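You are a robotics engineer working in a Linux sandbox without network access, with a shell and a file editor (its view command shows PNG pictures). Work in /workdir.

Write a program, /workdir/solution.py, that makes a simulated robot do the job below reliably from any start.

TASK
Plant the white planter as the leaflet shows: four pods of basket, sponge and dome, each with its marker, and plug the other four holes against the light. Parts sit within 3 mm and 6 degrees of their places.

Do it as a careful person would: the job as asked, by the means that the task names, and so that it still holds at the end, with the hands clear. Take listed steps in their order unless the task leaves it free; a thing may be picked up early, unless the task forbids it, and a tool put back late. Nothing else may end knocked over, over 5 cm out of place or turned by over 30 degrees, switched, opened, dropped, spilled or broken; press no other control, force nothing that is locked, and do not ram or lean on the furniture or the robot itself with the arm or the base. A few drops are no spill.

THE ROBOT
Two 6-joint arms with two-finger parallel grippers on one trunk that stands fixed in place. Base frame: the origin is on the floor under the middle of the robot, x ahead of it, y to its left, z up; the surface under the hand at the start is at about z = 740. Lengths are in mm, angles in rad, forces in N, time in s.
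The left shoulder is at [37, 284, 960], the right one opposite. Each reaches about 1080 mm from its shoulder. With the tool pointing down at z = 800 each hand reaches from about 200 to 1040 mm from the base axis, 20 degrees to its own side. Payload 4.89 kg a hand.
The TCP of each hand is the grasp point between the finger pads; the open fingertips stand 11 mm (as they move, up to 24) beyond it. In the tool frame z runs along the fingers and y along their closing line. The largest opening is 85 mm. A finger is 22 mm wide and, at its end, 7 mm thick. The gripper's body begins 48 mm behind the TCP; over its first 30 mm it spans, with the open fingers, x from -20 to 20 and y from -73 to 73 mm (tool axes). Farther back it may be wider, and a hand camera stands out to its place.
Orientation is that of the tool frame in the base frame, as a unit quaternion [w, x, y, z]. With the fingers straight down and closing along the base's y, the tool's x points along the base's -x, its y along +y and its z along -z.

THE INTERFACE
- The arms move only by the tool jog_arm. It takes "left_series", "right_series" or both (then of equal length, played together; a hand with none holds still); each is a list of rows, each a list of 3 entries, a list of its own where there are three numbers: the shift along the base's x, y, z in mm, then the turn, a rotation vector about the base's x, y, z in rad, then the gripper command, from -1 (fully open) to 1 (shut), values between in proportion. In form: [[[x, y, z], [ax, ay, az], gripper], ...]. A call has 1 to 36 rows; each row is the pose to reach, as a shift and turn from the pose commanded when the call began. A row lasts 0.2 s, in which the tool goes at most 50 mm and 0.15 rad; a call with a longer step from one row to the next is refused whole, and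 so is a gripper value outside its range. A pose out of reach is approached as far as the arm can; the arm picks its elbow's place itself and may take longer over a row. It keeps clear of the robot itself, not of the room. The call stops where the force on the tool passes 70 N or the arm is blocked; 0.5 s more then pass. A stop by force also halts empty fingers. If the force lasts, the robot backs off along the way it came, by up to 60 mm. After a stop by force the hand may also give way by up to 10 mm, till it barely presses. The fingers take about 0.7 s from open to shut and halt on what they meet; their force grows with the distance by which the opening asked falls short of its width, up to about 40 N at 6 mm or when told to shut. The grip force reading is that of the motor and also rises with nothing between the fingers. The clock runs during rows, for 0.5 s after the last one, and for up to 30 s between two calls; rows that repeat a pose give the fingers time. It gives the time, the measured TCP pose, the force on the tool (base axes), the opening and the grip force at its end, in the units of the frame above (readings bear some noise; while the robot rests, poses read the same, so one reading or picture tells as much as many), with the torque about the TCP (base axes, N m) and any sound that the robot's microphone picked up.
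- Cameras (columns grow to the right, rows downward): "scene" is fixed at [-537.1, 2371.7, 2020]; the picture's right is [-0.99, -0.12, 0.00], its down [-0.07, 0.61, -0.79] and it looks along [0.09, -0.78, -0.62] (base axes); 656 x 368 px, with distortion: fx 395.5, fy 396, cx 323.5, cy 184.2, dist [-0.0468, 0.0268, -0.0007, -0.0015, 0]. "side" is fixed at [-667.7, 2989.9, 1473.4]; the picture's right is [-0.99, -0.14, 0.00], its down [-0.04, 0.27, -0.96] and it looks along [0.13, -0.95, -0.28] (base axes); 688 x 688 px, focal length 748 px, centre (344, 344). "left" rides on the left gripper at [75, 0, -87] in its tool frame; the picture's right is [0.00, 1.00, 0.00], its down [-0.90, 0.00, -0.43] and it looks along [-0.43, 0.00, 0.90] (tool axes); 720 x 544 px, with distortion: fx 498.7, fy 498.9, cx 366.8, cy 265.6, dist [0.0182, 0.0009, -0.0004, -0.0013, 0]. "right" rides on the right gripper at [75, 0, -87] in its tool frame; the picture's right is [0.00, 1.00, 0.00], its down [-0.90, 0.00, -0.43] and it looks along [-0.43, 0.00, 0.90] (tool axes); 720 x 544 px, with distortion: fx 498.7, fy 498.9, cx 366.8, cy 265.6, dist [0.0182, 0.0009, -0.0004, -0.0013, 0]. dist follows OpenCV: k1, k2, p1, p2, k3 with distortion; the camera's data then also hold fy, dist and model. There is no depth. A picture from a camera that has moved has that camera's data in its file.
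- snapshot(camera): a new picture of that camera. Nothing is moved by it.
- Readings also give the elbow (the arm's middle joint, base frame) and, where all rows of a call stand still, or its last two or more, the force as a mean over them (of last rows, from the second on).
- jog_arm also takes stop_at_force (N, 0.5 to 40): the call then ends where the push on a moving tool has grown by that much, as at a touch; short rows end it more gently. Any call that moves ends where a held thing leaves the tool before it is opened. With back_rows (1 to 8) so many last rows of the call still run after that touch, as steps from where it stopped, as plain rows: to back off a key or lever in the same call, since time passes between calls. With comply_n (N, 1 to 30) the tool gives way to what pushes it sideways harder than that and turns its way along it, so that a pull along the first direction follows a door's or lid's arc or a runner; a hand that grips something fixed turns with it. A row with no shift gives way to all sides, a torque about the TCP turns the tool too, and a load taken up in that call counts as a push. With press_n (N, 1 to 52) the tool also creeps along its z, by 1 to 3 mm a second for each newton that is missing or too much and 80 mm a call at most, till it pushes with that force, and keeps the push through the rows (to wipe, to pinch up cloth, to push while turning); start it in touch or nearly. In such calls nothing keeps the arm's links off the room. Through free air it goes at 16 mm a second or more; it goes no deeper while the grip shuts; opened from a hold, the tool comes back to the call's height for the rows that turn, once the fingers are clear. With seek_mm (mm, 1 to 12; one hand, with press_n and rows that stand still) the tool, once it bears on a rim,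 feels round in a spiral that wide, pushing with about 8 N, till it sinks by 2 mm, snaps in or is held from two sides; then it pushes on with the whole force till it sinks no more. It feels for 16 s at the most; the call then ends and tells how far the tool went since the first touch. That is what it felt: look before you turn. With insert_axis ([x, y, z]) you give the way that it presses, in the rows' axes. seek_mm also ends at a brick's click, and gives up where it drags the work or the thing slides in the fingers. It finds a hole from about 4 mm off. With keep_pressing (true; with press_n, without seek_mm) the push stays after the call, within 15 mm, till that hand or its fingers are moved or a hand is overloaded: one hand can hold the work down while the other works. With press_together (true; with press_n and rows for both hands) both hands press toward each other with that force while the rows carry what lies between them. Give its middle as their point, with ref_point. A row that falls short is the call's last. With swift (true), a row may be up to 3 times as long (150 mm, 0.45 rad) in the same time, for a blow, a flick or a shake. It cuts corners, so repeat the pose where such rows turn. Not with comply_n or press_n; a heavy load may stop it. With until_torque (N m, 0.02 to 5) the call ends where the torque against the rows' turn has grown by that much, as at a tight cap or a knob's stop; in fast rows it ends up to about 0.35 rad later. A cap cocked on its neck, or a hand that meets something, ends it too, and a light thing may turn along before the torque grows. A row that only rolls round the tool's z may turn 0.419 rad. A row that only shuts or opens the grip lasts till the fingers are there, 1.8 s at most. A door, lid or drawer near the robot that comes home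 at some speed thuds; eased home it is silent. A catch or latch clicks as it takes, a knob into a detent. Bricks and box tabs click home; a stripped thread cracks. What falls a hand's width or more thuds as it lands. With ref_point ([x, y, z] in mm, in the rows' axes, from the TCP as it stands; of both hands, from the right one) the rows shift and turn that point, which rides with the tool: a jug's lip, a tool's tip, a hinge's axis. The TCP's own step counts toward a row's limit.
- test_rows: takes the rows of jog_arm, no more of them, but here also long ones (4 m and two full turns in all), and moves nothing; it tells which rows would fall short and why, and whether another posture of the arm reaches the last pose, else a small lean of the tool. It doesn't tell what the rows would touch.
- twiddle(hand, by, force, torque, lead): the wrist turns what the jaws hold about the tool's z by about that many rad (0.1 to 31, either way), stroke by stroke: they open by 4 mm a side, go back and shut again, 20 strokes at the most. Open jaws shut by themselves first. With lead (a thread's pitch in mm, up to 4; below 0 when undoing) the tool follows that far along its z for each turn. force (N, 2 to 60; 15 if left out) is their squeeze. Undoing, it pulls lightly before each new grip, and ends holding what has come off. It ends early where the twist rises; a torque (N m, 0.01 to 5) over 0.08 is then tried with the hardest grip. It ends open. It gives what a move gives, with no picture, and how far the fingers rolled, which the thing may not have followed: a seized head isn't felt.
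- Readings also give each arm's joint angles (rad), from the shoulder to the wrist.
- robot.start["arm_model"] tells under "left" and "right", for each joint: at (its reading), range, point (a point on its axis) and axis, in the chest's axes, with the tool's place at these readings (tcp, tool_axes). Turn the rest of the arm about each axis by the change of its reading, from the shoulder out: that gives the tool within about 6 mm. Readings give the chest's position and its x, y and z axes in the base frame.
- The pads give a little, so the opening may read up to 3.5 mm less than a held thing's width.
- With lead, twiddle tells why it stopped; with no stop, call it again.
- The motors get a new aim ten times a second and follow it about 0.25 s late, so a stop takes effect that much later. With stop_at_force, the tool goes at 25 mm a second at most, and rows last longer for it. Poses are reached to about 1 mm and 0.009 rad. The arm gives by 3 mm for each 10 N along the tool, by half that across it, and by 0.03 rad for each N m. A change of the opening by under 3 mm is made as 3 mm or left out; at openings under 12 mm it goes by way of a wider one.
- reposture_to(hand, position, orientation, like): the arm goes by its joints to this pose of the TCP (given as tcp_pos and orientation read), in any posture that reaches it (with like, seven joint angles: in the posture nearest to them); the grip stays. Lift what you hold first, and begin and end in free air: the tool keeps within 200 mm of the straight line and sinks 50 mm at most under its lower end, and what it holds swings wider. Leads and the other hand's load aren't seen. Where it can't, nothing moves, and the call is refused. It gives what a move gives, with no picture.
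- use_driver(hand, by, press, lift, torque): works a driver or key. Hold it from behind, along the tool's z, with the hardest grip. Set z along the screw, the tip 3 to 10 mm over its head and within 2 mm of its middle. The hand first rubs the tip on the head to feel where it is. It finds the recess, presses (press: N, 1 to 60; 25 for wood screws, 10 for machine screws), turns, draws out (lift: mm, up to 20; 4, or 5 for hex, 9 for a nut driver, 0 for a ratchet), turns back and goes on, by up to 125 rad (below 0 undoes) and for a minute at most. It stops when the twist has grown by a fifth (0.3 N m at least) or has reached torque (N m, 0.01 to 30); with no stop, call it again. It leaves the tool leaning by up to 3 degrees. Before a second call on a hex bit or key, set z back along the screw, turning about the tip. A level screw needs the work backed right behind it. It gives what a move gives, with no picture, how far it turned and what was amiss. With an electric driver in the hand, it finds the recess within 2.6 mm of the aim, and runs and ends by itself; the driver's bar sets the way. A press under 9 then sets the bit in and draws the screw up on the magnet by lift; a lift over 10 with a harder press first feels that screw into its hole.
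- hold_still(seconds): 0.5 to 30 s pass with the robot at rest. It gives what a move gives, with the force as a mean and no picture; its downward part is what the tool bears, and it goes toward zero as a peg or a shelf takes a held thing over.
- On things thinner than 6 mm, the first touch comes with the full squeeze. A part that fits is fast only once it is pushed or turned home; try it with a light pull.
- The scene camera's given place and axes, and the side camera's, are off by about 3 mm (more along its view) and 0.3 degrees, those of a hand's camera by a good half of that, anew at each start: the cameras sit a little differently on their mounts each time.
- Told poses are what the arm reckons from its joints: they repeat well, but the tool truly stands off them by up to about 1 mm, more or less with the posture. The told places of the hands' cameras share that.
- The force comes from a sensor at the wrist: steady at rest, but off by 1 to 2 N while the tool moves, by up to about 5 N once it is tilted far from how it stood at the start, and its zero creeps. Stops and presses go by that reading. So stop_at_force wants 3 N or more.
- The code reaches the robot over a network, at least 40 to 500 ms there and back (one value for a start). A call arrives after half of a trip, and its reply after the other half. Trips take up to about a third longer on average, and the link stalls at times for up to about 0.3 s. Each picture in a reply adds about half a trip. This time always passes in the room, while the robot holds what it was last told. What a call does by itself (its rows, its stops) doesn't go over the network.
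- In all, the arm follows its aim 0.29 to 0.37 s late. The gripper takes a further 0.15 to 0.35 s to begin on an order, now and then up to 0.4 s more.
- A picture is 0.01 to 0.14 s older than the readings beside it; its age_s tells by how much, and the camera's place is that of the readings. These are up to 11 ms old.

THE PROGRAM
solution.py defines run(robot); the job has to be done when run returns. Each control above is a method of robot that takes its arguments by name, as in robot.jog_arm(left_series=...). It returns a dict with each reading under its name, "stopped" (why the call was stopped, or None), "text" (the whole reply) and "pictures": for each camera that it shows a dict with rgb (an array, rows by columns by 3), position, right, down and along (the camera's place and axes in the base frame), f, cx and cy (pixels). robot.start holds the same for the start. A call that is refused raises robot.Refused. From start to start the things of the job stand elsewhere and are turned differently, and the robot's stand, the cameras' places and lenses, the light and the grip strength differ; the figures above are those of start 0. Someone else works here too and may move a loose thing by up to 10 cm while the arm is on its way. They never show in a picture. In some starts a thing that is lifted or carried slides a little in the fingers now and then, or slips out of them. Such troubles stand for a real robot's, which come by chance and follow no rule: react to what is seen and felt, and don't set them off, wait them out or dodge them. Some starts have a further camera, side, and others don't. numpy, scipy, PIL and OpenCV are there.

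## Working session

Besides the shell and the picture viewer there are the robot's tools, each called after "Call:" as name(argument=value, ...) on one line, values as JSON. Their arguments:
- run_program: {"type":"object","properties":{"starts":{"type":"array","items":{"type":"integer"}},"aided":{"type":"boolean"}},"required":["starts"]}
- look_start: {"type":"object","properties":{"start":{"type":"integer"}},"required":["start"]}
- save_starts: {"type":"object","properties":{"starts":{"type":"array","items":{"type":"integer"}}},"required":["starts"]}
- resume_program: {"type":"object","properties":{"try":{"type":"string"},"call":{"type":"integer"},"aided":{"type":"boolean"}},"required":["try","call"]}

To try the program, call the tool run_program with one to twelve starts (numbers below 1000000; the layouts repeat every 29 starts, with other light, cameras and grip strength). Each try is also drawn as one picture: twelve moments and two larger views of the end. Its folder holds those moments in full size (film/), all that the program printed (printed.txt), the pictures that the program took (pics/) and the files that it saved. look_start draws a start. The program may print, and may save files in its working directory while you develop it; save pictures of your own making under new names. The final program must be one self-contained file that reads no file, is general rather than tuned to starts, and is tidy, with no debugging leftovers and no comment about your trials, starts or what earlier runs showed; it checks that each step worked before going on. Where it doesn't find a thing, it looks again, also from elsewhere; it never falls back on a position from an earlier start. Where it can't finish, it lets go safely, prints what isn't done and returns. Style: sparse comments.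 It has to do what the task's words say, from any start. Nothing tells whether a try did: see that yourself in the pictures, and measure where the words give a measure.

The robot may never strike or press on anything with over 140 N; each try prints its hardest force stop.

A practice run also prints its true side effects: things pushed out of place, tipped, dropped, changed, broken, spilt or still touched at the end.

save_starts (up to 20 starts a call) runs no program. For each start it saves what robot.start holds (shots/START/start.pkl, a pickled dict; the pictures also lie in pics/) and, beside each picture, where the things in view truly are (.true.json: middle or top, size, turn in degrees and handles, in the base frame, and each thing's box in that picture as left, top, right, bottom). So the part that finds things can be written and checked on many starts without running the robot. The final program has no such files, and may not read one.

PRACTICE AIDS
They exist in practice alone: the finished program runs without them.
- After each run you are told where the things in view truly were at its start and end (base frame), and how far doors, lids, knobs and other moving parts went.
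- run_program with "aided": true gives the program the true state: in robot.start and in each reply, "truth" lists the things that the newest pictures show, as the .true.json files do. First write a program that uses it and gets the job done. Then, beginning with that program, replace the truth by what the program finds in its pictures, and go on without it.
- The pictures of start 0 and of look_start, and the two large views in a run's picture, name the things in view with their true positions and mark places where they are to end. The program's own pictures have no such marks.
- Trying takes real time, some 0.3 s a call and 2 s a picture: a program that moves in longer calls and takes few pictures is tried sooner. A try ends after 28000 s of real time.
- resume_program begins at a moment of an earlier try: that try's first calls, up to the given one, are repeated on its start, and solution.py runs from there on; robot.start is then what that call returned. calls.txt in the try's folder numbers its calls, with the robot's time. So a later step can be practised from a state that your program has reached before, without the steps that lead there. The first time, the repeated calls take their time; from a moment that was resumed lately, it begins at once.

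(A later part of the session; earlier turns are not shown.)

```bash
cd /workdir && cat build.sh && wc -l src/*.py && cat src/a_base.py src/b_arm.py
```

```text
#!/bin/bash
# build.sh [final]
cd /workdir
python - "$1" <<'PY'
import glob,sys
fs=sorted(glob.glob('src/[a-y]_*.py'))+([] if sys.argv[1]=='final' else ['src/z_dev.py'])
open('solution.py','w').write('\n\n\n'.join(open(f).read().strip('\n') for f in fs)+'\n')
PY
python -m py_compile solution.py && wc -l solution.py
    68 src/a_base.py
   161 src/b_arm.py
   130 src/c_view.py
   185 src/d_fixtures.py
   358 src/e_parts.py
   335 src/f_room.py
   247 src/g_plan.py
   434 src/h_job.py
    87 src/z_dev.py
  2005 total
"""Plants the white planter as its leaflet shows: baskets, sponges, domes, plugs, markers."""
import contextlib
import copy
import functools
import itertools
from collections import namedtuple

import cv2
import numpy as np
from scipy import ndimage
from scipy.spatial.transform import Rotation

X, Y, Z = np.eye(3)
TABLE = 740.0


def unit(v):
    v = np.asarray(v, float)
    return v / np.maximum(np.linalg.norm(v, axis=-1, keepdims=True), 1e-9)


def norm(v):
    return float(np.linalg.norm(v))


def turn(axis, degrees):
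    return Rotation.from_rotvec(unit(axis) * np.radians(degrees)).as_matrix()


def heading(degrees):
    return np.array([np.cos(np.radians(degrees)), np.sin(np.radians(degrees)), 0.0])


def leaning(azimuth, tilt):
    """The direction that leans by tilt from straight up, toward azimuth."""
    return heading(azimuth) * np.sin(np.radians(tilt)) + Z * np.cos(np.radians(tilt))


def angle(a, b):
    return float(np.degrees(np.arccos(np.clip(unit(a) @ unit(b), -1, 1))))


def across(axis):
    """Two unit vectors square to axis and to each other."""
    u = unit(np.cross(Y if abs(axis[1]) < 0.9 else X, axis))
    return u, np.cross(axis, u)


def tool_axes(z, y):
    z = unit(z)
    y = unit(y - z * (y @ z))
    return np.column_stack([np.cross(y, z), y, z])


def upright_tool(yaw=0.0):
    return tool_axes(-Z, heading(yaw + 90))


def circle(n):
    t = np.arange(n) * 2 * np.pi / n
    return np.column_stack([np.cos(t), np.sin(t), np.zeros(n)])


def sphere(n):
    """Directions spread evenly, from straight up to straight down."""
    return np.array([leaning(137.508 * k, np.degrees(np.arccos(1 - (2 * k + 1) / n))) for k in range(n)])


# ---------------------------------------------------------------- arms

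Posture = namedtuple("Posture", "reach twist side joints")
CAMERA_AT = np.array([75.0, 0.0, -87.3])


def finger_reach(opening):
    """How far the fingertips stand beyond the TCP."""
    return float(np.sqrt(57.15 ** 2 - (opening / 2 - 4.9) ** 2) - 32.3)


def camera_turn(picture):
    return Rotation.from_matrix([picture[k] for k in ("right", "down", "along")]).as_matrix()


class Setback(Exception):
    """A step did not work out and has to be tried afresh."""


class Arm:
    UPPER, FORE, OFFSET, WRIST, HAND = 425.0, 392.0, 134.0, 100.0, 242.0
    MAX_TWIST = 165.0

    def __init__(self, robot, name):
        self.robot, self.name = robot, name
        self.sign = 1 if name == "left" else -1
        start = robot.start
        self.base = np.add(start["chest position"], start["arm_model"][name]["point"][0])
        self.read(start)
        self.p, self.R, self.asked = self.at, self.axes, 85.0
        self.camera_axes = camera_turn(start["pictures"][name]) @ self.axes
        self.mount_error, self.wood, self.held = np.zeros(6), None, None
        self.rest = np.array([420.0, 420.0 * self.sign, 1120.0])

    def read(self, reply):
        w, x, y, z = reply[self.name + "_orientation"]
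        self.at = np.array(reply[self.name + "_tcp_pos"], float)
        self.axes = Rotation.from_quat([x, y, z, w]).as_matrix()
        self.opening = reply[self.name + "_grip_width"]
        self.squeeze = reply[self.name + "_gripper_force"]
        self.force = np.array(reply[self.name + "_force"], float)

    def wrist_axes(self, p, z):
        wrist = p - self.HAND * z
        d = wrist - self.base
        swing = np.arcsin(np.clip(self.sign * self.OFFSET / np.hypot(d[0], d[1]), -1, 1))
        side = heading(np.degrees(np.arctan2(d[1], d[0]) + swing) + 90)
        return wrist, side, unit(np.cross(z, side))

    def posture(self, p, R):
        """Where the links lie with the tool at this pose, elbow up."""
        z = R[:, 2]
        wrist, side, bend = self.wrist_axes(p, z)
        twist = np.degrees(np.arctan2(R[:, 0] @ np.cross(z, bend), -R[:, 0] @ bend))
        knuckle = wrist - self.WRIST * bend
        span = knuckle + self.sign * self.OFFSET * side - self.base
        reach = norm(span)
        along = min((self.UPPER ** 2 - self.FORE ** 2 + reach ** 2) / (2 * reach), self.UPPER)
        rise = np.sqrt(self.UPPER ** 2 - along ** 2)
        elbow = self.base + span / reach * along + np.cross(span / reach, side) * rise
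        end = self.base + span
        return Posture(reach, twist, side, np.array([wrist, knuckle, end, (end + elbow) / 2, elbow]))

    def reaches(self, p, R):
        posture = self.posture(p, R)
        return (240 < posture.reach < 795 and abs(posture.twist) < self.MAX_TWIST
                and abs(posture.side @ R[:, 2]) < 0.94)

    def way(self, p0, R0, p1, R1, step=45.0):
        """Poses along a straight line, the wrist turning the way that its joints allow."""
        twist0, twist1 = self.posture(p0, R0).twist, self.posture(p1, R1).twist
        sweep = angle(R0[:, 2], R1[:, 2])
        same = norm(R1 - R0) < 0.05
        n = int(max(norm(p1 - p0) / step, 0 if same else (abs(twist1 - twist0) + sweep) / 7.5)) + 1
        while True:
            poses = []
            for t in np.arange(1, n + 1) / n:
                p = p0 + t * (p1 - p0)
                z = unit((1 - t) * R0[:, 2] + t * R1[:, 2])
                bend = turn(-z, twist0 + t * (twist1 - twist0)) @ self.wrist_axes(p, z)[2]
                poses.append((p, R1 if same else tool_axes(z, np.cross(bend, z))))
            turns = np.array([R0] + [R for _, R in poses])
            if np.linalg.norm(np.diff(turns, axis=0), axis=(1, 2)).max() < 0.135 * np.sqrt(2):
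                return poses
            n += max(1, n // 5)

    def play(self, poses, settle=1, **options):
        """Runs through these poses; gives the reason if the robot stopped before their end."""
        poses = list(poses) + [poses[-1]] * settle
        grip = float(np.clip(1 - self.asked / 42.5, -1, 1))
        while poses:
            rows = []
            for p, R in poses[:36]:
                rotation = Rotation.from_matrix(R @ self.R.T).as_rotvec()
                if norm(rotation) > 2.0:
                    break
                rows.append([(p - self.p).tolist(), rotation.tolist(), grip])
            try:
                reply = self.robot.jog_arm(**{self.name + "_series": rows}, **options)
            except self.robot.Refused as refusal:
                raise Setback(f"a move was refused: {refusal}") from None
            self.read(reply)
            self.p, self.R = poses[len(rows) - 1]
            poses = poses[len(rows):]
            off = norm(self.at - self.p) > 6 or norm(self.axes - self.R) > 0.06
            if reply["stopped"] or (off and not poses):
                self.p, self.R = self.at, self.axes
                return reply["stopped"] or "fell short"
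        self.p = (self.p + self.at) / 2
        self.R = Rotation.from_matrix(np.array([self.R, self.axes])).mean().as_matrix()
        return None

    def slide(self, shift, step, **options):
        """A straight move without turning."""
        n = int(norm(shift) / step) + 1
        return self.play([(self.p + shift * t / n, self.R) for t in range(1, n + 1)], **options)

    def home_in(self, p, R, step, **options):
        """A short straight move to this pose, reckoned from where the tool truly is."""
        shift, rotation = p - self.at, Rotation.from_matrix(R @ self.axes.T).as_rotvec()
        n = int(max(norm(shift) / step, norm(rotation) / 0.07)) + 1
        return self.play([(self.p + shift * t, Rotation.from_rotvec(rotation * t).as_matrix() @ self.R)
                          for t in np.arange(1, n + 1) / n], **options)

    def set_opening(self, opening):
        if opening != self.asked:
            self.asked = opening
            if self.play([(self.p, self.R)]):
                self.play([(self.p, self.R)])

    def set_gap(self, gap):
        """Brings the empty fingers to this very opening; they move in coarse steps, so it may take a few goes."""
        for i, detour in enumerate((85, 85, 22.5, 50.3, 0, 85, 41.6, 15.2, 62.4, 85)):
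            self.set_opening(detour)
            self.set_opening(gap - 0.3 + 0.15 * (i % 3))
            if -0.4 - 0.1 * max(i - 4, 0) < self.opening - gap < 0.4:
                break
        self.asked = self.opening

    def grips(self):
        return self.squeeze > 0.35 and (self.asked > 0 or self.opening > 1.2)

    def look(self):
        picture = self.robot.snapshot(camera=self.name)["pictures"][self.name]
        self.axes = camera_turn(picture).T @ self.camera_axes
        return View(self, picture)

    def carried(self, p, R):
        """The held part with the tool at this pose."""
        return self.held.moved(p + R @ self.held.p, R @ self.held.R)

    def viewpoint(self, target, toward_camera, distance, yaw=0.0, above=0.0):
        """The tool pose that has the target so many degrees above the picture's middle."""
        sight = -unit(toward_camera)
        right = unit(heading(yaw + 90) - sight * (sight @ heading(yaw + 90)))
        along = turn(right, -above) @ sight
        R = np.column_stack([right, np.cross(along, right), along]) @ self.camera_axes
        R = tool_axes(R[:, 2], R[:, 1])
        return target - sight * distance - R @ CAMERA_AT, R
```

```bash
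cd /workdir && cat src/g_plan.py
```

```text
# ---------------------------------------------------------------- ways, viewpoints and grasps

JOINT_RADII = [66, 66, 72, 60, 78]
MAX_TOOL_TILT = 63.0


def hand_spheres(opening):
    """The gripper and its camera as spheres (x, y, z, radius) in the tool's frame."""
    inner, tip, link = opening / 2, finger_reach(opening), min(73, opening / 2 + 45)
    widths = (-11, -5.5, 0, 5.5, 11)
    half = [(x, y, tip - back, 0) for x in widths for y in (inner, inner + 7) for back in (0, 7, 16, 26, 36)]
    half += [(x, inner + 14.5, tip - back, 0) for x in widths for back in (7, 18, 30)]
    half += [(0, inner + 13, tip - 44, 15), (0, inner + 20, tip - 58, 19), (0, link - 19, -58, 24), (0, 22, -68, 24)]
    middle = [(0, 0, -104, 44), (0, 0, -140, 44), (0, 0, -180, 50), (52, 0, -97, 34), (76, 0, -95, 34)]
    return np.vstack([half, np.multiply(half, [1, -1, 1, 1]), middle])


def clearance(room, arm, poses, opening, parts, held=None):
    """For each pose, the least distance of the arm, and of what it holds, from everything else."""
    hand = hand_spheres(opening)
    if held is not None:
        hand = np.vstack([hand, np.pad(held.points()[::2], ((0, 0), (0, 1)))])
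    points = np.array([np.vstack([p + hand[:, :3] @ R.T, arm.posture(p, R).joints]) for p, R in poses])
    off = points - arm.rest * [1, -1, 1]
    other_arm = corner_distance(np.hypot(off[..., 0], off[..., 1]) - 95, -25 - off[..., 2])
    return (np.minimum(room.distance(points, parts), other_arm) - np.r_[hand[:, 3], JOINT_RADII]).min(axis=1)


def route(room, arm, p, R):
    """Poses that lead there, straight or over the top of things; None if there is no such way."""
    parts, start, goal = room.parts(), (arm.p, arm.R), (p, R)
    step = 45 if arm.held is None else 32

    def gaps(poses):
        return clearance(room, arm, poses, arm.opening, parts, arm.held)

    def fine(a, b, need):
        poses = arm.way(*a, *b, step=18)
        return all(arm.reaches(*pose) for pose in poses[1:]) and (gaps(poses) >= need(np.array([q for q, _ in poses]))).all()

    first, last = gaps([start, goal])
    if fine(start, goal, lambda q: np.minimum(24, np.minimum(first + 0.2 * np.linalg.norm(q - arm.p, axis=1),
                                                             last + 0.2 * np.linalg.norm(q - p, axis=1)) - 2)):
        return arm.way(*start, *goal, step)
    for back, height in itertools.product((0, 70, 150), (830, 870, 910, 950, 1000, 1060, 1130)):
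        up, over = (((q - back * unit((q - arm.base) * [1, 1, 0])) * [1, 1, 0] + max(q[2], height) * Z, axes)
                    for q, axes in (start, goal))
        if (min(gaps([up, over])) >= 22 and fine(start, up, lambda q: min(first, 10) - 3)
                and fine(over, goal, lambda q: min(last, 10) - 3) and fine(up, over, lambda q: 20)):
            legs = [arm.way(*a, *b, size) for a, b, size in ((start, up, 30), (up, over, step), (over, goal, 28))
                    if norm(a[0] - b[0]) + 100 * norm(a[1] - b[1]) > 0.5]
            return [pose for leg in legs for pose in leg + leg[-1:]][:-1]
    return None


def sight_gap(room, eye, target, parts):
    """How far the line of sight through the target, down to the table, keeps from what would hide or back it."""
    level = DECK if target[2] > DECK - 30 and room.level(target) == DECK else TABLE
    end = eye + (target - eye) * (eye[2] - level) / max(eye[2] - target[2], 1)
    line = np.linspace(eye, end, 40)
    gap = np.minimum(room.leaflet_distance(line), parts_distance(line, parts, 70)).min()
    if level == TABLE:
        edge = min((end - room.table.min(axis=0))[:2].min(), (room.table.max(axis=0) - end)[:2].min())
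        gap = min(gap, room.planter_distance(line).min(), edge)
    return gap


def viewpoints(room, arm, target, tilt, distance, azimuth=None, earlier=(), parts=None):
    """Tool poses for a look at the target, the best first: as near the wishes as may be, unlike earlier views."""
    now, options = arm.posture(arm.p, arm.R).twist, []
    for turned, lean, scale in itertools.product(range(0, 360, 20), (1, 0.7, 0.4, 0), (1, 1.3, 1.7)):
        toward = leaning(turned, tilt * lean)
        p, R = arm.viewpoint(target, toward, distance * scale, turned - 180, above=7)
        if arm.reaches(p, R):
            twist = arm.posture(p, R).twist
            cost = 3 * (1 - lean) + 2.5 * (scale - 1) + abs(twist - now) / 200 + (twist / 130) ** 2
            cost += sum(max(0, 1.3 * tilt - angle(toward, view.at - target)) / (0.3 * tilt) for view in earlier)
            if azimuth is not None:
                cost += angle(heading(turned), heading(azimuth)) / 15
            if parts is not None:
                cost += np.clip(28 - sight_gap(room, target + toward * distance * scale, target, parts), 0, 45) / 9
            options.append((cost, p, R))
    for _, p, R in sorted(options, key=lambda option: option[0]):
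        if clearance(room, arm, [(p, R)], arm.opening, room.parts())[0] > 26:
            yield p, R


# piece: the one that is gripped; height: where on the axis; depth: how far the fingertips should reach past that;
# asks: the openings that are asked in turn until the grip bites; fits: whether the part can be set in its place so.
# The thin dome may crack when the fingers close on it, so they are set to its width and pushed down over it.
Grip = namedtuple("Grip", "piece height width depth asks flat fits")
GRIPS = {"basket": [Grip(1, 22.75, 41.5, 9, [36], False, True), Grip(1, 22.8, 41.5, 0.5, [36], False, True),
                    Grip(0, -14, 23, 8, [19], False, False)],
         "sponge": [Grip(0, 14, 23.5, 9, [20], False, True), Grip(0, -10, 19, 8, [15.5], False, False)],
         "dome": [Grip(2, 1.5, 32.55, 7, [], False, True), Grip(1, -9, 39, 7, [37.4, 44, 36.6, 44, 35.8], False, False)],
         "plug": [Grip(2, 6, 3, 4.9, [0], True, True), Grip(1, -2.5, 39.5, 6, [35], False, False),
                  Grip(0, -7.5, 27, 2.8, [23], False, False)],
         "marker": [Grip(3, 34, 3, 9, [0], True, True), Grip(2, 8, 5, 4, [0], False, True)]}
MAX_DROP = {"basket": 17, "sponge": 30, "dome": 2, "plug": 2, "marker": 16}
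Plan = namedtuple("Plan", "cost grip p R opening site")
Placing = namedtuple("Placing", "cost site p R")


def family(kind):
    return kind.name.split()[-1]


@functools.cache
def grasps(name):
    """The tool poses, in the part's frame, at which the pads meet nothing but the gripped piece."""
    pieces, found = pieces_of(KINDS[name], -99), []
    for grip in GRIPS[family(KINDS[name])]:
        rest = np.vstack([np.zeros((0, 3))] + [piece for i, piece in enumerate(pieces) if i != grip.piece])
        tip = finger_reach(grip.width)
        for azimuth, lean in itertools.product((0, 180) if grip.flat else range(0, 360, 15), range(-180, 180, 10)):
            R = tool_axes(-leaning(azimuth, lean), heading(azimuth + 90))
            for aside, share in itertools.product((0, -5, 5, -8, 8), (1, 0.7, 0.45)):
                p = grip.height * Z - R @ [aside, 0, tip - share * grip.depth]
                x, y, z = ((rest - p) @ R).T
                if not ((abs(y) > grip.width / 2 - 0.5) & (abs(x) < 13) & (z < tip + 2) | (z < -44)).any():
                    cost = 2 * (1 - share) + (aside / 7) ** 2 + (not grip.fits) + 2 * (grip.width == 5)
                    cost += 14 * (grip.depth < 1)
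                    found.append((cost, grip, lean, p, R))
    return found


def in_hand(part, p, R):
    """The part in the frame of a tool at this pose."""
    return Part(part.kind, (part.p - p) @ R, R.T @ part.R)


def release_opening(grip):
    return max(grip.width + 9, 16)


def plan_placing(room, arm, held, grip, sites, parts):
    """The best tool pose for letting the held part go in one of the sites, or None."""
    kind, options = held.kind, []
    hand = hand_spheres(release_opening(grip))
    lowest = ((hand[:, :3] - held.p) @ held.axis - hand[:, 3]).min()
    least = max(0, RIM + 1 - (kind.seat + lowest))
    drops = np.arange(least, MAX_DROP[family(kind)] + 0.1, 5 if kind.hue and not grip.flat else 99)
    if angle(held.axis, -Z) > MAX_TOOL_TILT:
        return None
    for site, yaw, drop in itertools.product(sites, (0, 180) if grip.flat else range(0, 360, 15), drops):
        seated = room.seated(kind, site)
        R = turn(Z, yaw) @ seated.R @ held.R.T
        p = seated.p + drop * Z - R @ held.p
        if arm.reaches(p, R) and arm.reaches(p + 70 * Z, R):
            cost = drop / (8 if kind.hue else 25) + (arm.posture(p, R).twist / 110) ** 2
            cost += 3 * (bool(kind.hue) and grip.flat and yaw == 180) + (R[:, 2] @ unit(arm.base - p) + 0.5) * 0.6
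            options.append(Placing(cost, site, p, R))
    for option in sorted(options, key=lambda option: option.cost):
        p, R = option.p, option.R
        gaps = clearance(room, arm, [(p, R), (p + 30 * Z, R), (p - 45 * R[:, 2], R)], release_opening(grip), parts)
        if gaps[0] > 0.5 and min(gaps[1:]) > 9:
            return option
    return None


def plan_grasp(room, arm, part, sites, tries):
    """The best way to take the part so that it can be set in a site or, failing that, laid down better."""
    parts, placings, best, options = room.parts(but=part), {}, None, []
    whim = np.random.default_rng(tries).normal(size=3) * min(tries, 3) / 2
    if not part.kind.plate and part.tilt > 1:
        part = part.moved(part.p, pointing(part.axis, Z))
    for cost, grip, lean, p, R in grasps(part.kind.name):
        p, R = part.p + part.R @ p, part.R @ R
        tilt = np.degrees(np.arccos(np.clip(-R[2, 2], -1, 1)))
        if tilt < (MAX_TOOL_TILT - 8 if grip.asks else 23):
            direct = grip.fits and abs(lean) < MAX_TOOL_TILT
            cost += (tilt / (45 if grip.asks else 20)) ** 2 + 3 * R[2, 1] ** 2
            cost += (lean / 45) ** 2 if direct else 9 + abs(lean) / 30 + 4 * (part.kind is PLUG and abs(lean) > 130)
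            options.append((cost + 0.25 * (1 + R[0, 0]) + whim @ (R[:, 0] + R[:, 2]), grip, lean, p, R, direct))
    for cost, grip, lean, p, R, direct in sorted(options, key=lambda option: option[0]):
        if best and cost > best.cost - 0.2:
            break
        back = p - 40 * R[:, 2]
        if not (arm.reaches(p, R) and arm.reaches(back, R) and arm.reaches(p + 55 * Z, R)):
            continue
        cost += 0.3 * (arm.posture(p, R).twist / 110) ** 2
        site = None
        if direct:
            held = in_hand(part, p, R)
            key = (grip.height, lean, round(held.p[0]), round(held.p[2]), grip.flat and held.R[0, 0] > 0)
            if key not in placings:
                placings[key] = plan_placing(room, arm, held, grip, sites, parts)
            cost, site = (cost + placings[key].cost, placings[key].site) if placings[key] else (cost + 9, None)
        openings = ((0, max(grip.width + 15, 24)), (0.8, max(grip.width + 9, 14))) if grip.asks else ((0, grip.width),)
        for extra, opening in openings:
            if best and cost + extra > best.cost:
                break
            lower = finger_reach(grip.width) - finger_reach(opening)
            gaps = clearance(room, arm, [(p + (lower - d) * R[:, 2], R) for d in (0, 8, 20, 40)], opening, parts)
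            total = cost + extra + max(0, 5 - gaps.min()) ** 2 / 5
            if gaps.min() > 0.2 and gaps[-1] > 5 and (best is None or total < best.cost):
                touch = 1.5 * (grip.depth <= 4 and gaps[0] < 2)
                best = Plan(total, grip, p - touch * Z, R, opening, site)
    return best


def inspection_poses(room, arm, then, R):
    """Tool places, the best first, at which the camera sees the held part against bare wood."""
    parts, options = room.parts(), []
    for dx, dy, z in itertools.product(range(-160, 161, 40), range(-160, 161, 40), (TABLE + 105, TABLE + 165)):
        p = np.array([arm.p[0] + dx, arm.p[1] + dy, z - (R @ arm.held.p)[2]])
        part = arm.carried(p, R)
        if arm.reaches(p, R) and room.level(part.p) < DECK:
            gap = sight_gap(room, p + R @ CAMERA_AT, part.p, parts)
            options.append(((norm(p - arm.p) + norm(then - p)) / 150 + max(0, 55 - gap) / 14, p))
    for _, p in sorted(options, key=lambda option: option[0]):
        if clearance(room, arm, [(p, R)], arm.opening, parts, arm.held)[0] > 24:
            yield p, R


def resting_poses(room, arm, attempt):
    """Tool poses, the best first, for laying the held part in the open, upright or so that it is easier to take."""
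    parts, kind = room.parts(), arm.held.kind
    near, wall, _ = room.table.min(axis=0)
    spots = grid(np.arange(near + 70, room.planter[0] + 130, 25), arm.sign * np.arange(0, 520, 25), 0)
    spots = spots[spots[:, 1] > wall + 190]
    spots[:, 2] = room.level(spots)
    space = np.minimum(parts_distance(spots + 15 * Z, parts, 110), room.leaflet_distance(spots + 60 * Z) / 1.5)
    space = np.minimum(space, room.planter_distance(spots + 60 * Z) / 1.5)
    spot_costs = np.where((room.level(spots, 32) == room.level(spots, -32)) & (space > 40) & (spots[:, 2] <= BOARD),
                          np.linalg.norm(spots - arm.p, axis=1) / 300 + (110 - np.minimum(space, 110)) / 30, np.inf)
    options = []
    for pitch, yaw in itertools.product(np.arange(-60, 61, 4), range(-120, 121, 30)):
        R = turn(Z, yaw) @ turn(Y, pitch) @ upright_tool()
        part = arm.carried(np.zeros(3), R)
        if part.tilt < 3 and not kind.hue:
            cost = 0
        else:
            cost = 3 + {DOME.name: part.tilt / 20, PLUG.name: part.tilt / 7}.get(kind.name, abs(part.tilt - 82) / 8)
            cost += angle(part.axis * [1, 1, 0], heading(arm.sign * (95, 50, -70)[attempt % 3])) / 35
        hand = hand_spheres(arm.opening)
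        lowest = min(part.points()[:, 2].min() - 0.8, (hand[:, :3] @ R[2] - hand[:, 3]).min() - 2.5)
        if part.points()[:, 2].min() - lowest < 12:
            cost += (part.points()[:, 2].min() - lowest) / 5 + (yaw / 150) ** 2
            options += [(cost + spot_costs[i], spots[i] - [part.p[0], part.p[1], lowest], R)
                        for i in np.argsort(spot_costs)[:40]]
    for cost, p, R in sorted(options, key=lambda option: option[0]):
        if np.isfinite(cost) and arm.reaches(p, R) and arm.reaches(p + 50 * Z, R):
            poses = [(p + shift, R) for shift in (0, 20 * Z, -25 * R[:, 2], -45 * R[:, 2])]
            gaps = clearance(room, arm, poses, arm.opening + 14, parts)
            if gaps[0] > 1 and min(gaps[1:]) > 12:
                yield p, R
```

```bash
cd /workdir && sed -n 1,420p src/h_job.py
```

```text
# ---------------------------------------------------------------- the job

class Job:
    def __init__(self, robot):
        self.left, self.right = Arm(robot, "left"), Arm(robot, "right")
        self.arm, self.room, self.colours = self.left, None, {}
        self.attempts, self.misses, self.barred, self.unconfirmed = [], [], [], set()
        self.spot, self.planter_in_doubt = None, False

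    # -------- moving and looking

    def use(self, arm):
        if arm is not self.arm:
            self.park()
        self.arm = arm

    def use_nearer(self, spot, bias=0):
        """Takes the arm on the spot's side of the planter, the one at work being favoured by the bias."""
        self.use(self.left if spot[1] + bias * self.arm.sign > self.room.planter[1] else self.right)

    def park(self):
        if norm(self.arm.p - self.arm.rest) > 20:
            self.go([(self.arm.rest, upright_tool())])

    def go(self, poses):
        """Moves to the first of these poses that there is a free way to; backs away from what stops it."""
        arm = self.arm
        for p, R in itertools.islice((pose for pose in poses if not self.shunned(*pose)), 12):
            way = route(self.room, arm, p, R)
            if way:
                trail = [(arm.p, arm.R), *way]
                stopped = arm.play(way, settle=2)
                self.check()
                if stopped:
                    self.barred.append((p, R))
                    reached = np.argmin([norm(q - arm.p) + 100 * norm(axes - arm.R) for q, axes in trail])
                    arm.play(arm.way(arm.p, arm.R, *trail[reached]) + trail[:reached][::-1])
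                self.check(stopped)
                return p, R
        arm.slide(np.clip(arm.rest[2] - arm.p[2], 0, 60) * Z, 15, stop_at_force=6)
        raise Setback("there is no free way for the arm")

    def shunned(self, p, R):
        return any(norm(q - p) + 100 * norm(axes - R) < 25 for q, axes in self.barred)

    def check(self, stopped=None):
        arm = self.arm
        if arm.held is not None and not arm.grips():
            kind, self.spot, arm.held = arm.held.kind, arm.carried(arm.at, arm.axes).p, None
            raise Setback(f"the {kind.name} slipped out of the fingers")
        if stopped:
            raise Setback(f"the arm stopped: {stopped}")

    def view(self, target, tilt, distance, **wishes):
        arm = self.arm
        if clearance(self.room, arm, [(arm.p, arm.R)], 85, self.room.parts())[0] > 5:
            arm.asked = 85.0
        self.go(viewpoints(self.room, arm, np.array(target, float), tilt, distance, **wishes))
        arm.set_opening(85.0)
        return arm.look()

    def views(self, count, target, tilt, distance, parts):
        """Looks at the target from so many sides."""
        views = []
        for _ in range(count):
            views.append(self.view(target, tilt, distance, earlier=views, parts=parts))
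        return views

    # -------- finding things

    def overview(self, arm, y):
        """Two looks from high above, for which nothing about the table need be known."""
        views = []
        for x, tilt, distance in ((490, 5, 600), (780, 22, 640)):
            pose = arm.viewpoint(np.array([x, y, TABLE]), leaning(180, tilt), distance, above=8)
            arm.play(arm.way(arm.p, arm.R, *pose))
            views.append(arm.look())
        arm.play(arm.way(arm.p, arm.R, arm.rest, upright_tool()))
        return views

    def survey(self, shift):
        views = self.overview(self.right, shift - 280) + self.overview(self.left, 230 - shift)
        pose = find_planter(views)
        if pose is None:
            raise Setback("the planter was not found")
        self.room = Room(views, pose)
        for arm in (self.right, self.left):
            self.use(arm)
            self.calibrate()
            for view in views:
                view.mount(view.arm.mount_error)
            self.scan([view for view in views if view.arm is arm])

    def calibrate(self):
        """Fixes the planter's pose, and how the camera sits on the hand, from three sides."""
        room = self.room
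        views = [self.view(room.deck_middle(), tilt, distance, azimuth=180 + side * self.arm.sign)
                 for side, tilt, distance in ((80, 18, 300), (0, 5, 280), (-80, 18, 300))]
        pose = max((fit_planter(views, room.planter + [0, 0, flip]) for flip in (0, 180)), key=lambda fit: fit[1])[0]
        room.planter, count = fit_planter(views, pose, (4, 2.5, 2, 2), calibrate=True)
        if count < 200:
            raise Setback("the planter's holes were not found")
        self.colours = read_rings(views, room.planter)

    def scan(self, views):
        """Finds the board and the loose parts on the side of the arm at work."""
        room, side = self.room, self.arm.sign
        x, y, _ = room.boards[side][1]
        views = views + [self.view((x, y - 20 * side, TABLE + 20), tilt, 470, azimuth=180 + turned * side)
                         for turned, tilt in ((70, 24), (0, 22), (-70, 16))]
        room.find_board(views, side)
        room.find_parts(views, KINDS.values())
        room.align_marker_rack()

    def find_planter_again(self):
        room = self.room
        views = [self.view(room.deck_middle(), 15, 440, azimuth=azimuth) for azimuth in (140, 220)]
        pose = find_planter(views)
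        if pose is not None:
            pose[2] += 180 * round((room.planter[2] - pose[2]) / 180)
            room.planter = pose
            room.refit_planter(views, (8, 4, 2.5, 2), doubt=20)

    def look_around(self, spot, distance=340):
        """Looks for missing parts around the spot; on the deck they may have dropped right into their places."""
        room = self.room
        spot = np.array([spot[0], spot[1], room.level(np.array(spot))])
        views = self.views(3, spot, 26, distance, ())
        room.find_parts(views, room.missing())
        if room.planter_distance(spot + (DECK - spot[2]) * Z) < 40:
            room.refit_planter(views, (4, 2.5, 2), doubt=1)
            room.find_parts(views, room.missing(), high=True)
            for kind in room.missing():
                if kind in ROUND:
                    room.find_by_rims(views, kind, spot)
            for kind in (SPONGE, DOME):
                for site in self.open_sites(kind):
                    if kind in room.missing() and room.in_place(views, kind, site):
                        room.set.add((kind.name, site))

    def search(self, kind, start, reach):
        """Looks over the deck and the table, from the start outward, till such a part turns up."""
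        room = self.room
        (near, right, _), (far, left, _) = room.table.min(axis=0), room.table.max(axis=0)
        spots = grid(np.arange(near + 90, min(far, 1000), 190), np.arange(right + 130, min(left, 700), 190), TABLE)
        spots = [spot for spot in spots if room.leaflet_distance(spot + 20 * Z) > 20 and room.level(spot, 50) < DECK]
        spots += list(placed(grid([-80, 80], [0], DECK), room.planter))
        spots += list(placed(np.vstack([grid([-90, 90], [-125, 125], TABLE), grid([-205, 205], [0], TABLE)]),
                             room.planter))
        lacking = room.lacking(kind)
        for spot in sorted([start, *spots], key=lambda spot: norm((spot - start)[:2]) - 60 * (spot[2] == DECK)):
            if not 0 < lacking <= room.lacking(kind):
                break
            if norm((spot - start)[:2]) < reach:
                with contextlib.suppress(Setback):
                    self.use_nearer(spot, 120)
                    self.look_around(spot, 300)

    def examine(self, part):
        """The part's pose from close by; one that isn't upright is looked at till two fits agree."""
        room, views, images = self.room, [], []
        others, found = room.parts(but=part), part
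        for tilt in (45, 45, 8, 50):
            views.append(self.view(part.p, tilt, 200, earlier=views, parts=others))
            images.append(room.evidence(views[-1], part.kind, others, room.on_deck(part)))
            if len(views) > 1:
                before, found = found, room.fit_closely(views, images, part)
                agreed = norm(found.p - before.p) < 4 and angle(found.axis, before.axis) < 12
                if agreed and found.misfit < 0.25 and (found.tilt < 1 or len(views) > 2):
                    break
        room.loose.remove(part)
        if found.misfit > 0.45:
            room.decoys.append(part)
            raise Setback(f"the {part.kind.name} is no longer where it was")
        room.loose.append(found)
        return found

    # -------- taking a part

    def take(self, part, plan):
        arm, room, grip, R = self.arm, self.room, plan.grip, plan.R
        wedged = not grip.asks
        if wedged:
            arm.set_gap(plan.opening)
        else:
            arm.set_opening(plan.opening)
        self.go([(plan.p - 40 * R[:, 2], R)])
        seen = part if room.on_deck(part) else room.follow(arm.look(), part)
        p = plan.p + seen.p - part.p
        self.check(arm.home_in(p - 20 * R[:, 2], R, 8))
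        if arm.home_in(p, R, 2 if wedged else 3.5, stop_at_force=8 if wedged else 5):
            if norm(arm.at - p) > 6:
                raise Setback(f"the fingers met something on the way to the {part.kind.name}")
            arm.slide(0.4 * Z, 1)
        for ask in grip.asks:
            arm.set_opening(ask)
            if arm.squeeze > 0.55:
                break
        if not arm.grips() or abs(arm.opening - grip.width) > 7:
            raise Setback(f"the {part.kind.name} was not gripped")
        room.loose.remove(part)
        arm.held = in_hand(seen, arm.at, arm.axes)
        arm.held.p[1] = -grip.height * arm.held.axis[1]
        self.check(arm.play([(arm.p + rise * Z, arm.R) for rise in np.cumsum([1, 2, 3, 4, 5, 6, 8, 10, 10, 6])]))

    def measure_held(self, view, grip):
        """Where the part now sits between the fingers; if it slides, it slides downward."""
        room, (at, axes) = self.room, view.tool
        part = self.arm.carried(at, axes)
        image = room.evidence(view, part.kind, room.parts())
        if part.kind.hue:
            image = np.maximum(image, ramp(np.hypot(view.paler, view.green), 0.18, 0.36))
        patch, swing = [Patch(view, image, part, 160)], axes[:, 1] / 25
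        moves = np.array([[*Z, 0, 0, 0], [*np.cross(axes[:, 1], Z), 0, 0, 0], [*axes[:, 1], 0, 0, 0],
                          [*np.cross(swing, -grip.height * part.axis), *swing]])
        found = fit_outline(patch, part, moves, (2.5, 2, 2, 1.2, 0.8, 0.6),
                            stiffness=np.array([0.05, 20, 3, 2 if part.kind.hue else 10]))
        slid = norm(found.p - part.p) > 2.5 or angle(found.axis, part.axis) > 2
        return in_hand(found if slid and misfit(patch, found) < misfit(patch, part) - 0.02 else part, at, axes)

    # -------- putting it down

    def let_go(self, opening):
        arm = self.arm
        arm.held = None
        arm.set_opening(opening)
        arm.slide(-45 * arm.R[:, 2], 12)

    def lower(self, kind, p, R, entry):
        """Lowers the held part into its hole, feeling for it if need be; tells whether it went in."""
        arm = self.arm
        blocked = arm.home_in(p + (entry + 2) * Z, R, 5, settle=2, stop_at_force=6)
        self.check()
        if blocked:
            return False
        arm.home_in(p - 1.5 * bool(kind.plate) * Z, R, np.clip(entry / 10, 1.5, 4), stop_at_force=4)
        self.check()
        if arm.at[2] - p[2] < (2.5 if kind is PLUG else 0.4 * entry):
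            return True
        if not kind.plate:
            return False
        felt = arm.play([(arm.p, arm.R)], settle=2, press_n=8, seek_mm=4, insert_axis=[0, 0, -1])
        self.check()
        return "sank" in (felt or "") and arm.at[2] - p[2] < 12

    def insert(self, grip, sites):
        """Sets the held part in one of the sites; False if that can't be done with this grip."""
        arm, room, kind = self.arm, self.room, self.arm.held.kind
        for _ in range(3):
            placing = plan_placing(room, arm, arm.held, grip, sites, room.parts())
            if placing:
                self.go(inspection_poses(room, arm, placing.p, placing.R))
                arm.held = self.measure_held(arm.look(), grip)
                placing = plan_placing(room, arm, arm.held, grip, sites, room.parts())
            if not placing:
                return False
            _, site, p, R = placing
            entry = RIM + kind.half - arm.carried(p, R).p[2]
            self.go([(p + (entry + 20) * Z, R)])

            before = room.seated(kind, site).p
            self.planter_in_doubt = True
            if room.refit_planter([arm.look()], (4, 2.5, 2), doubt=1) < 20:
                raise Setback("the planter is no longer where it was")
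            p = p + room.seated(kind, site).p - before
            if self.lower(kind, p, R, entry):
                self.planter_in_doubt = False
                if kind.plate and not grip.flat:
                    room.loose.append(room.seated(kind, site))
                else:
                    room.set.add((kind.name, site))
                self.let_go(release_opening(grip))
                return True
            self.check(arm.slide((p[2] + entry + 20 - arm.p[2]) * Z, 8))
        self.misses.append((kind.name, site))
        self.spot = before
        raise Setback(f"the {kind.name} did not go into its hole")

    def lay_down(self):
        """Puts the held part on a free spot, from where it can be taken afresh."""
        arm, room = self.arm, self.room
        p, R = self.go((p + 25 * Z, R) for p, R in resting_poses(room, arm, len(self.attempts)))
        arm.home_in(p - 26 * Z, R, 3, stop_at_force=4)
        room.loose.append(arm.carried(arm.at, arm.axes))
        self.let_go(arm.opening + 14)

    def free_hand(self):
        arm = self.arm
        if arm.held is not None and arm.grips():
            self.lay_down()
        elif clearance(self.room, arm, [(arm.p, arm.R)], arm.opening, self.room.parts())[0] < 15:
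            self.let_go(min(max(arm.asked, arm.opening + 10), 85))
        arm.held = None

    def recover(self, kind):
        """Empties the hand and looks at what may have changed."""
        self.free_hand()
        if self.planter_in_doubt:
            self.planter_in_doubt = False
            self.find_planter_again()
        if self.spot is not None:
            self.search(kind, self.spot, 230)

    # -------- the steps

    def tries_on(self, part):
        return sum(kind is part.kind and norm(spot - part.p) < 25 for kind, spot in self.attempts)

    def bring(self, kind):
        room, sites = self.room, self.open_sites(kind)
        part = min(room.loose_of(kind),
                   key=lambda part: 3 * self.tries_on(part) - 8 * room.on_deck(part) + part.tilt / 60 + part.p[0] / 1000)
        tries, self.spot = self.tries_on(part), part.p
        self.attempts.append((kind, part.p))
        self.use_nearer(part.p if tries < 2 or tries % 2 or abs(part.p[1]) > 280 else 2 * room.deck_middle() - part.p)
        part = self.examine(part)
        site = room.site_of(part, sites)
        if site is None:
            fewest = min(self.misses.count((kind.name, site)) for site in sites)
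            sites = [site for site in sites if self.misses.count((kind.name, site)) <= fewest + tries // 2]
            plan = plan_grasp(room, self.arm, part, sites, tries)
            if plan is None:
                raise Setback(f"there is no way to take the {kind.name}")
            self.take(part, plan)
            if plan.site is None or not self.insert(plan.grip, sites):
                self.lay_down()
        else:
            room.loose.remove(part)
            room.set.add((kind.name, site))
        self.spot = None

    def fill(self, kind):
        room, troubled, searches = self.room, False, 0
        for _ in range(2 * len(self.open_sites(kind)) + 10):
            try:
                if troubled:
                    troubled = False
                    self.recover(kind)
                if not self.open_sites(kind):
                    break
                if room.loose_of(kind):
                    self.bring(kind)
                elif searches < 2:
                    self.search(kind, room.deck_middle() if self.spot is None else self.spot, np.inf)
                    searches += kind in room.missing()
            except Setback as setback:
                print("Trying again:", setback)
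                troubled = True
        with contextlib.suppress(Setback):
            self.free_hand()

    def inspect(self, kinds):
        """Checks the parts that are set; those found out of place count as loose again. Tells whether there are any."""
        room, amiss = self.room, False
        views = [self.view(room.deck_middle(), 38, 340, azimuth=azimuth) for azimuth in (135, 225)]
        room.refit_planter(views, (4, 2.5, 2), doubt=1)
        for name, site in sorted(room.set):
            kind, seat = KINDS[name], room.seated(KINDS[name], site).p * [1, 1, 0] + DECK * Z
            if kind not in kinds or room.in_place(views, kind, site):
                continue
            others = [part for part in room.parts() if norm((part.p - seat)[:2]) > 5]
            if room.in_place(self.views(2, seat, 20 if kind is SPONGE else 42, 200, others), kind, site):
                continue
            room.set.remove((name, site))
            known = len(room.loose_of(kind))
            try:
                self.look_around(seat, 240)
            finally:
                if len(room.loose_of(kind)) == known:
                    room.set.add((name, site))
                    self.unconfirmed.add((name, site))
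            amiss |= (name, site) not in room.set
        return amiss

    def sites(self, kind):
        """The places for this kind of part."""
        if kind.hue:
            return [self.colours[kind.name]]
        return [site for site in range(8) if (site in self.colours.values()) != (kind is PLUG)]

    def open_sites(self, kind):
        """Those of them that are still empty, and ready for it."""
        under = {SPONGE.name: BASKET, DOME.name: SPONGE}.get(kind.name)
        return [site for site in self.sites(kind)
                if (kind.name, site) not in self.room.set and (not under or (under.name, site) in self.room.set)]

    def step(self, kinds, checked):
        for _ in range(3):
            for kind in kinds:
                self.fill(kind)
            try:
                if not self.inspect(checked):
                    return
            except Setback as setback:
                print("Looking again:", setback)
            kinds = checked

    def plant(self):
        for shift in (0, 110, 200):
            try:
                self.survey(shift)
                break
            except Setback as setback:
                print("Looking again:", setback)
                self.colours = {}
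                self.park_blindly()
        if not self.colours:
            print("Not done: nothing is planted, as the planter was not made out")
            return
        for kind in (BASKET, SPONGE, DOME, PLUG):
            self.step([kind], [kind])
        self.step(MARKERS, [DOME, PLUG, *MARKERS])
        self.finish()

    def park_blindly(self):
        arm = self.arm
        arm.slide(max(arm.rest[2] - arm.p[2], 0) * Z, 30)
        arm.play(arm.way(arm.p, arm.R, arm.rest, upright_tool()))

    def finish(self):
```

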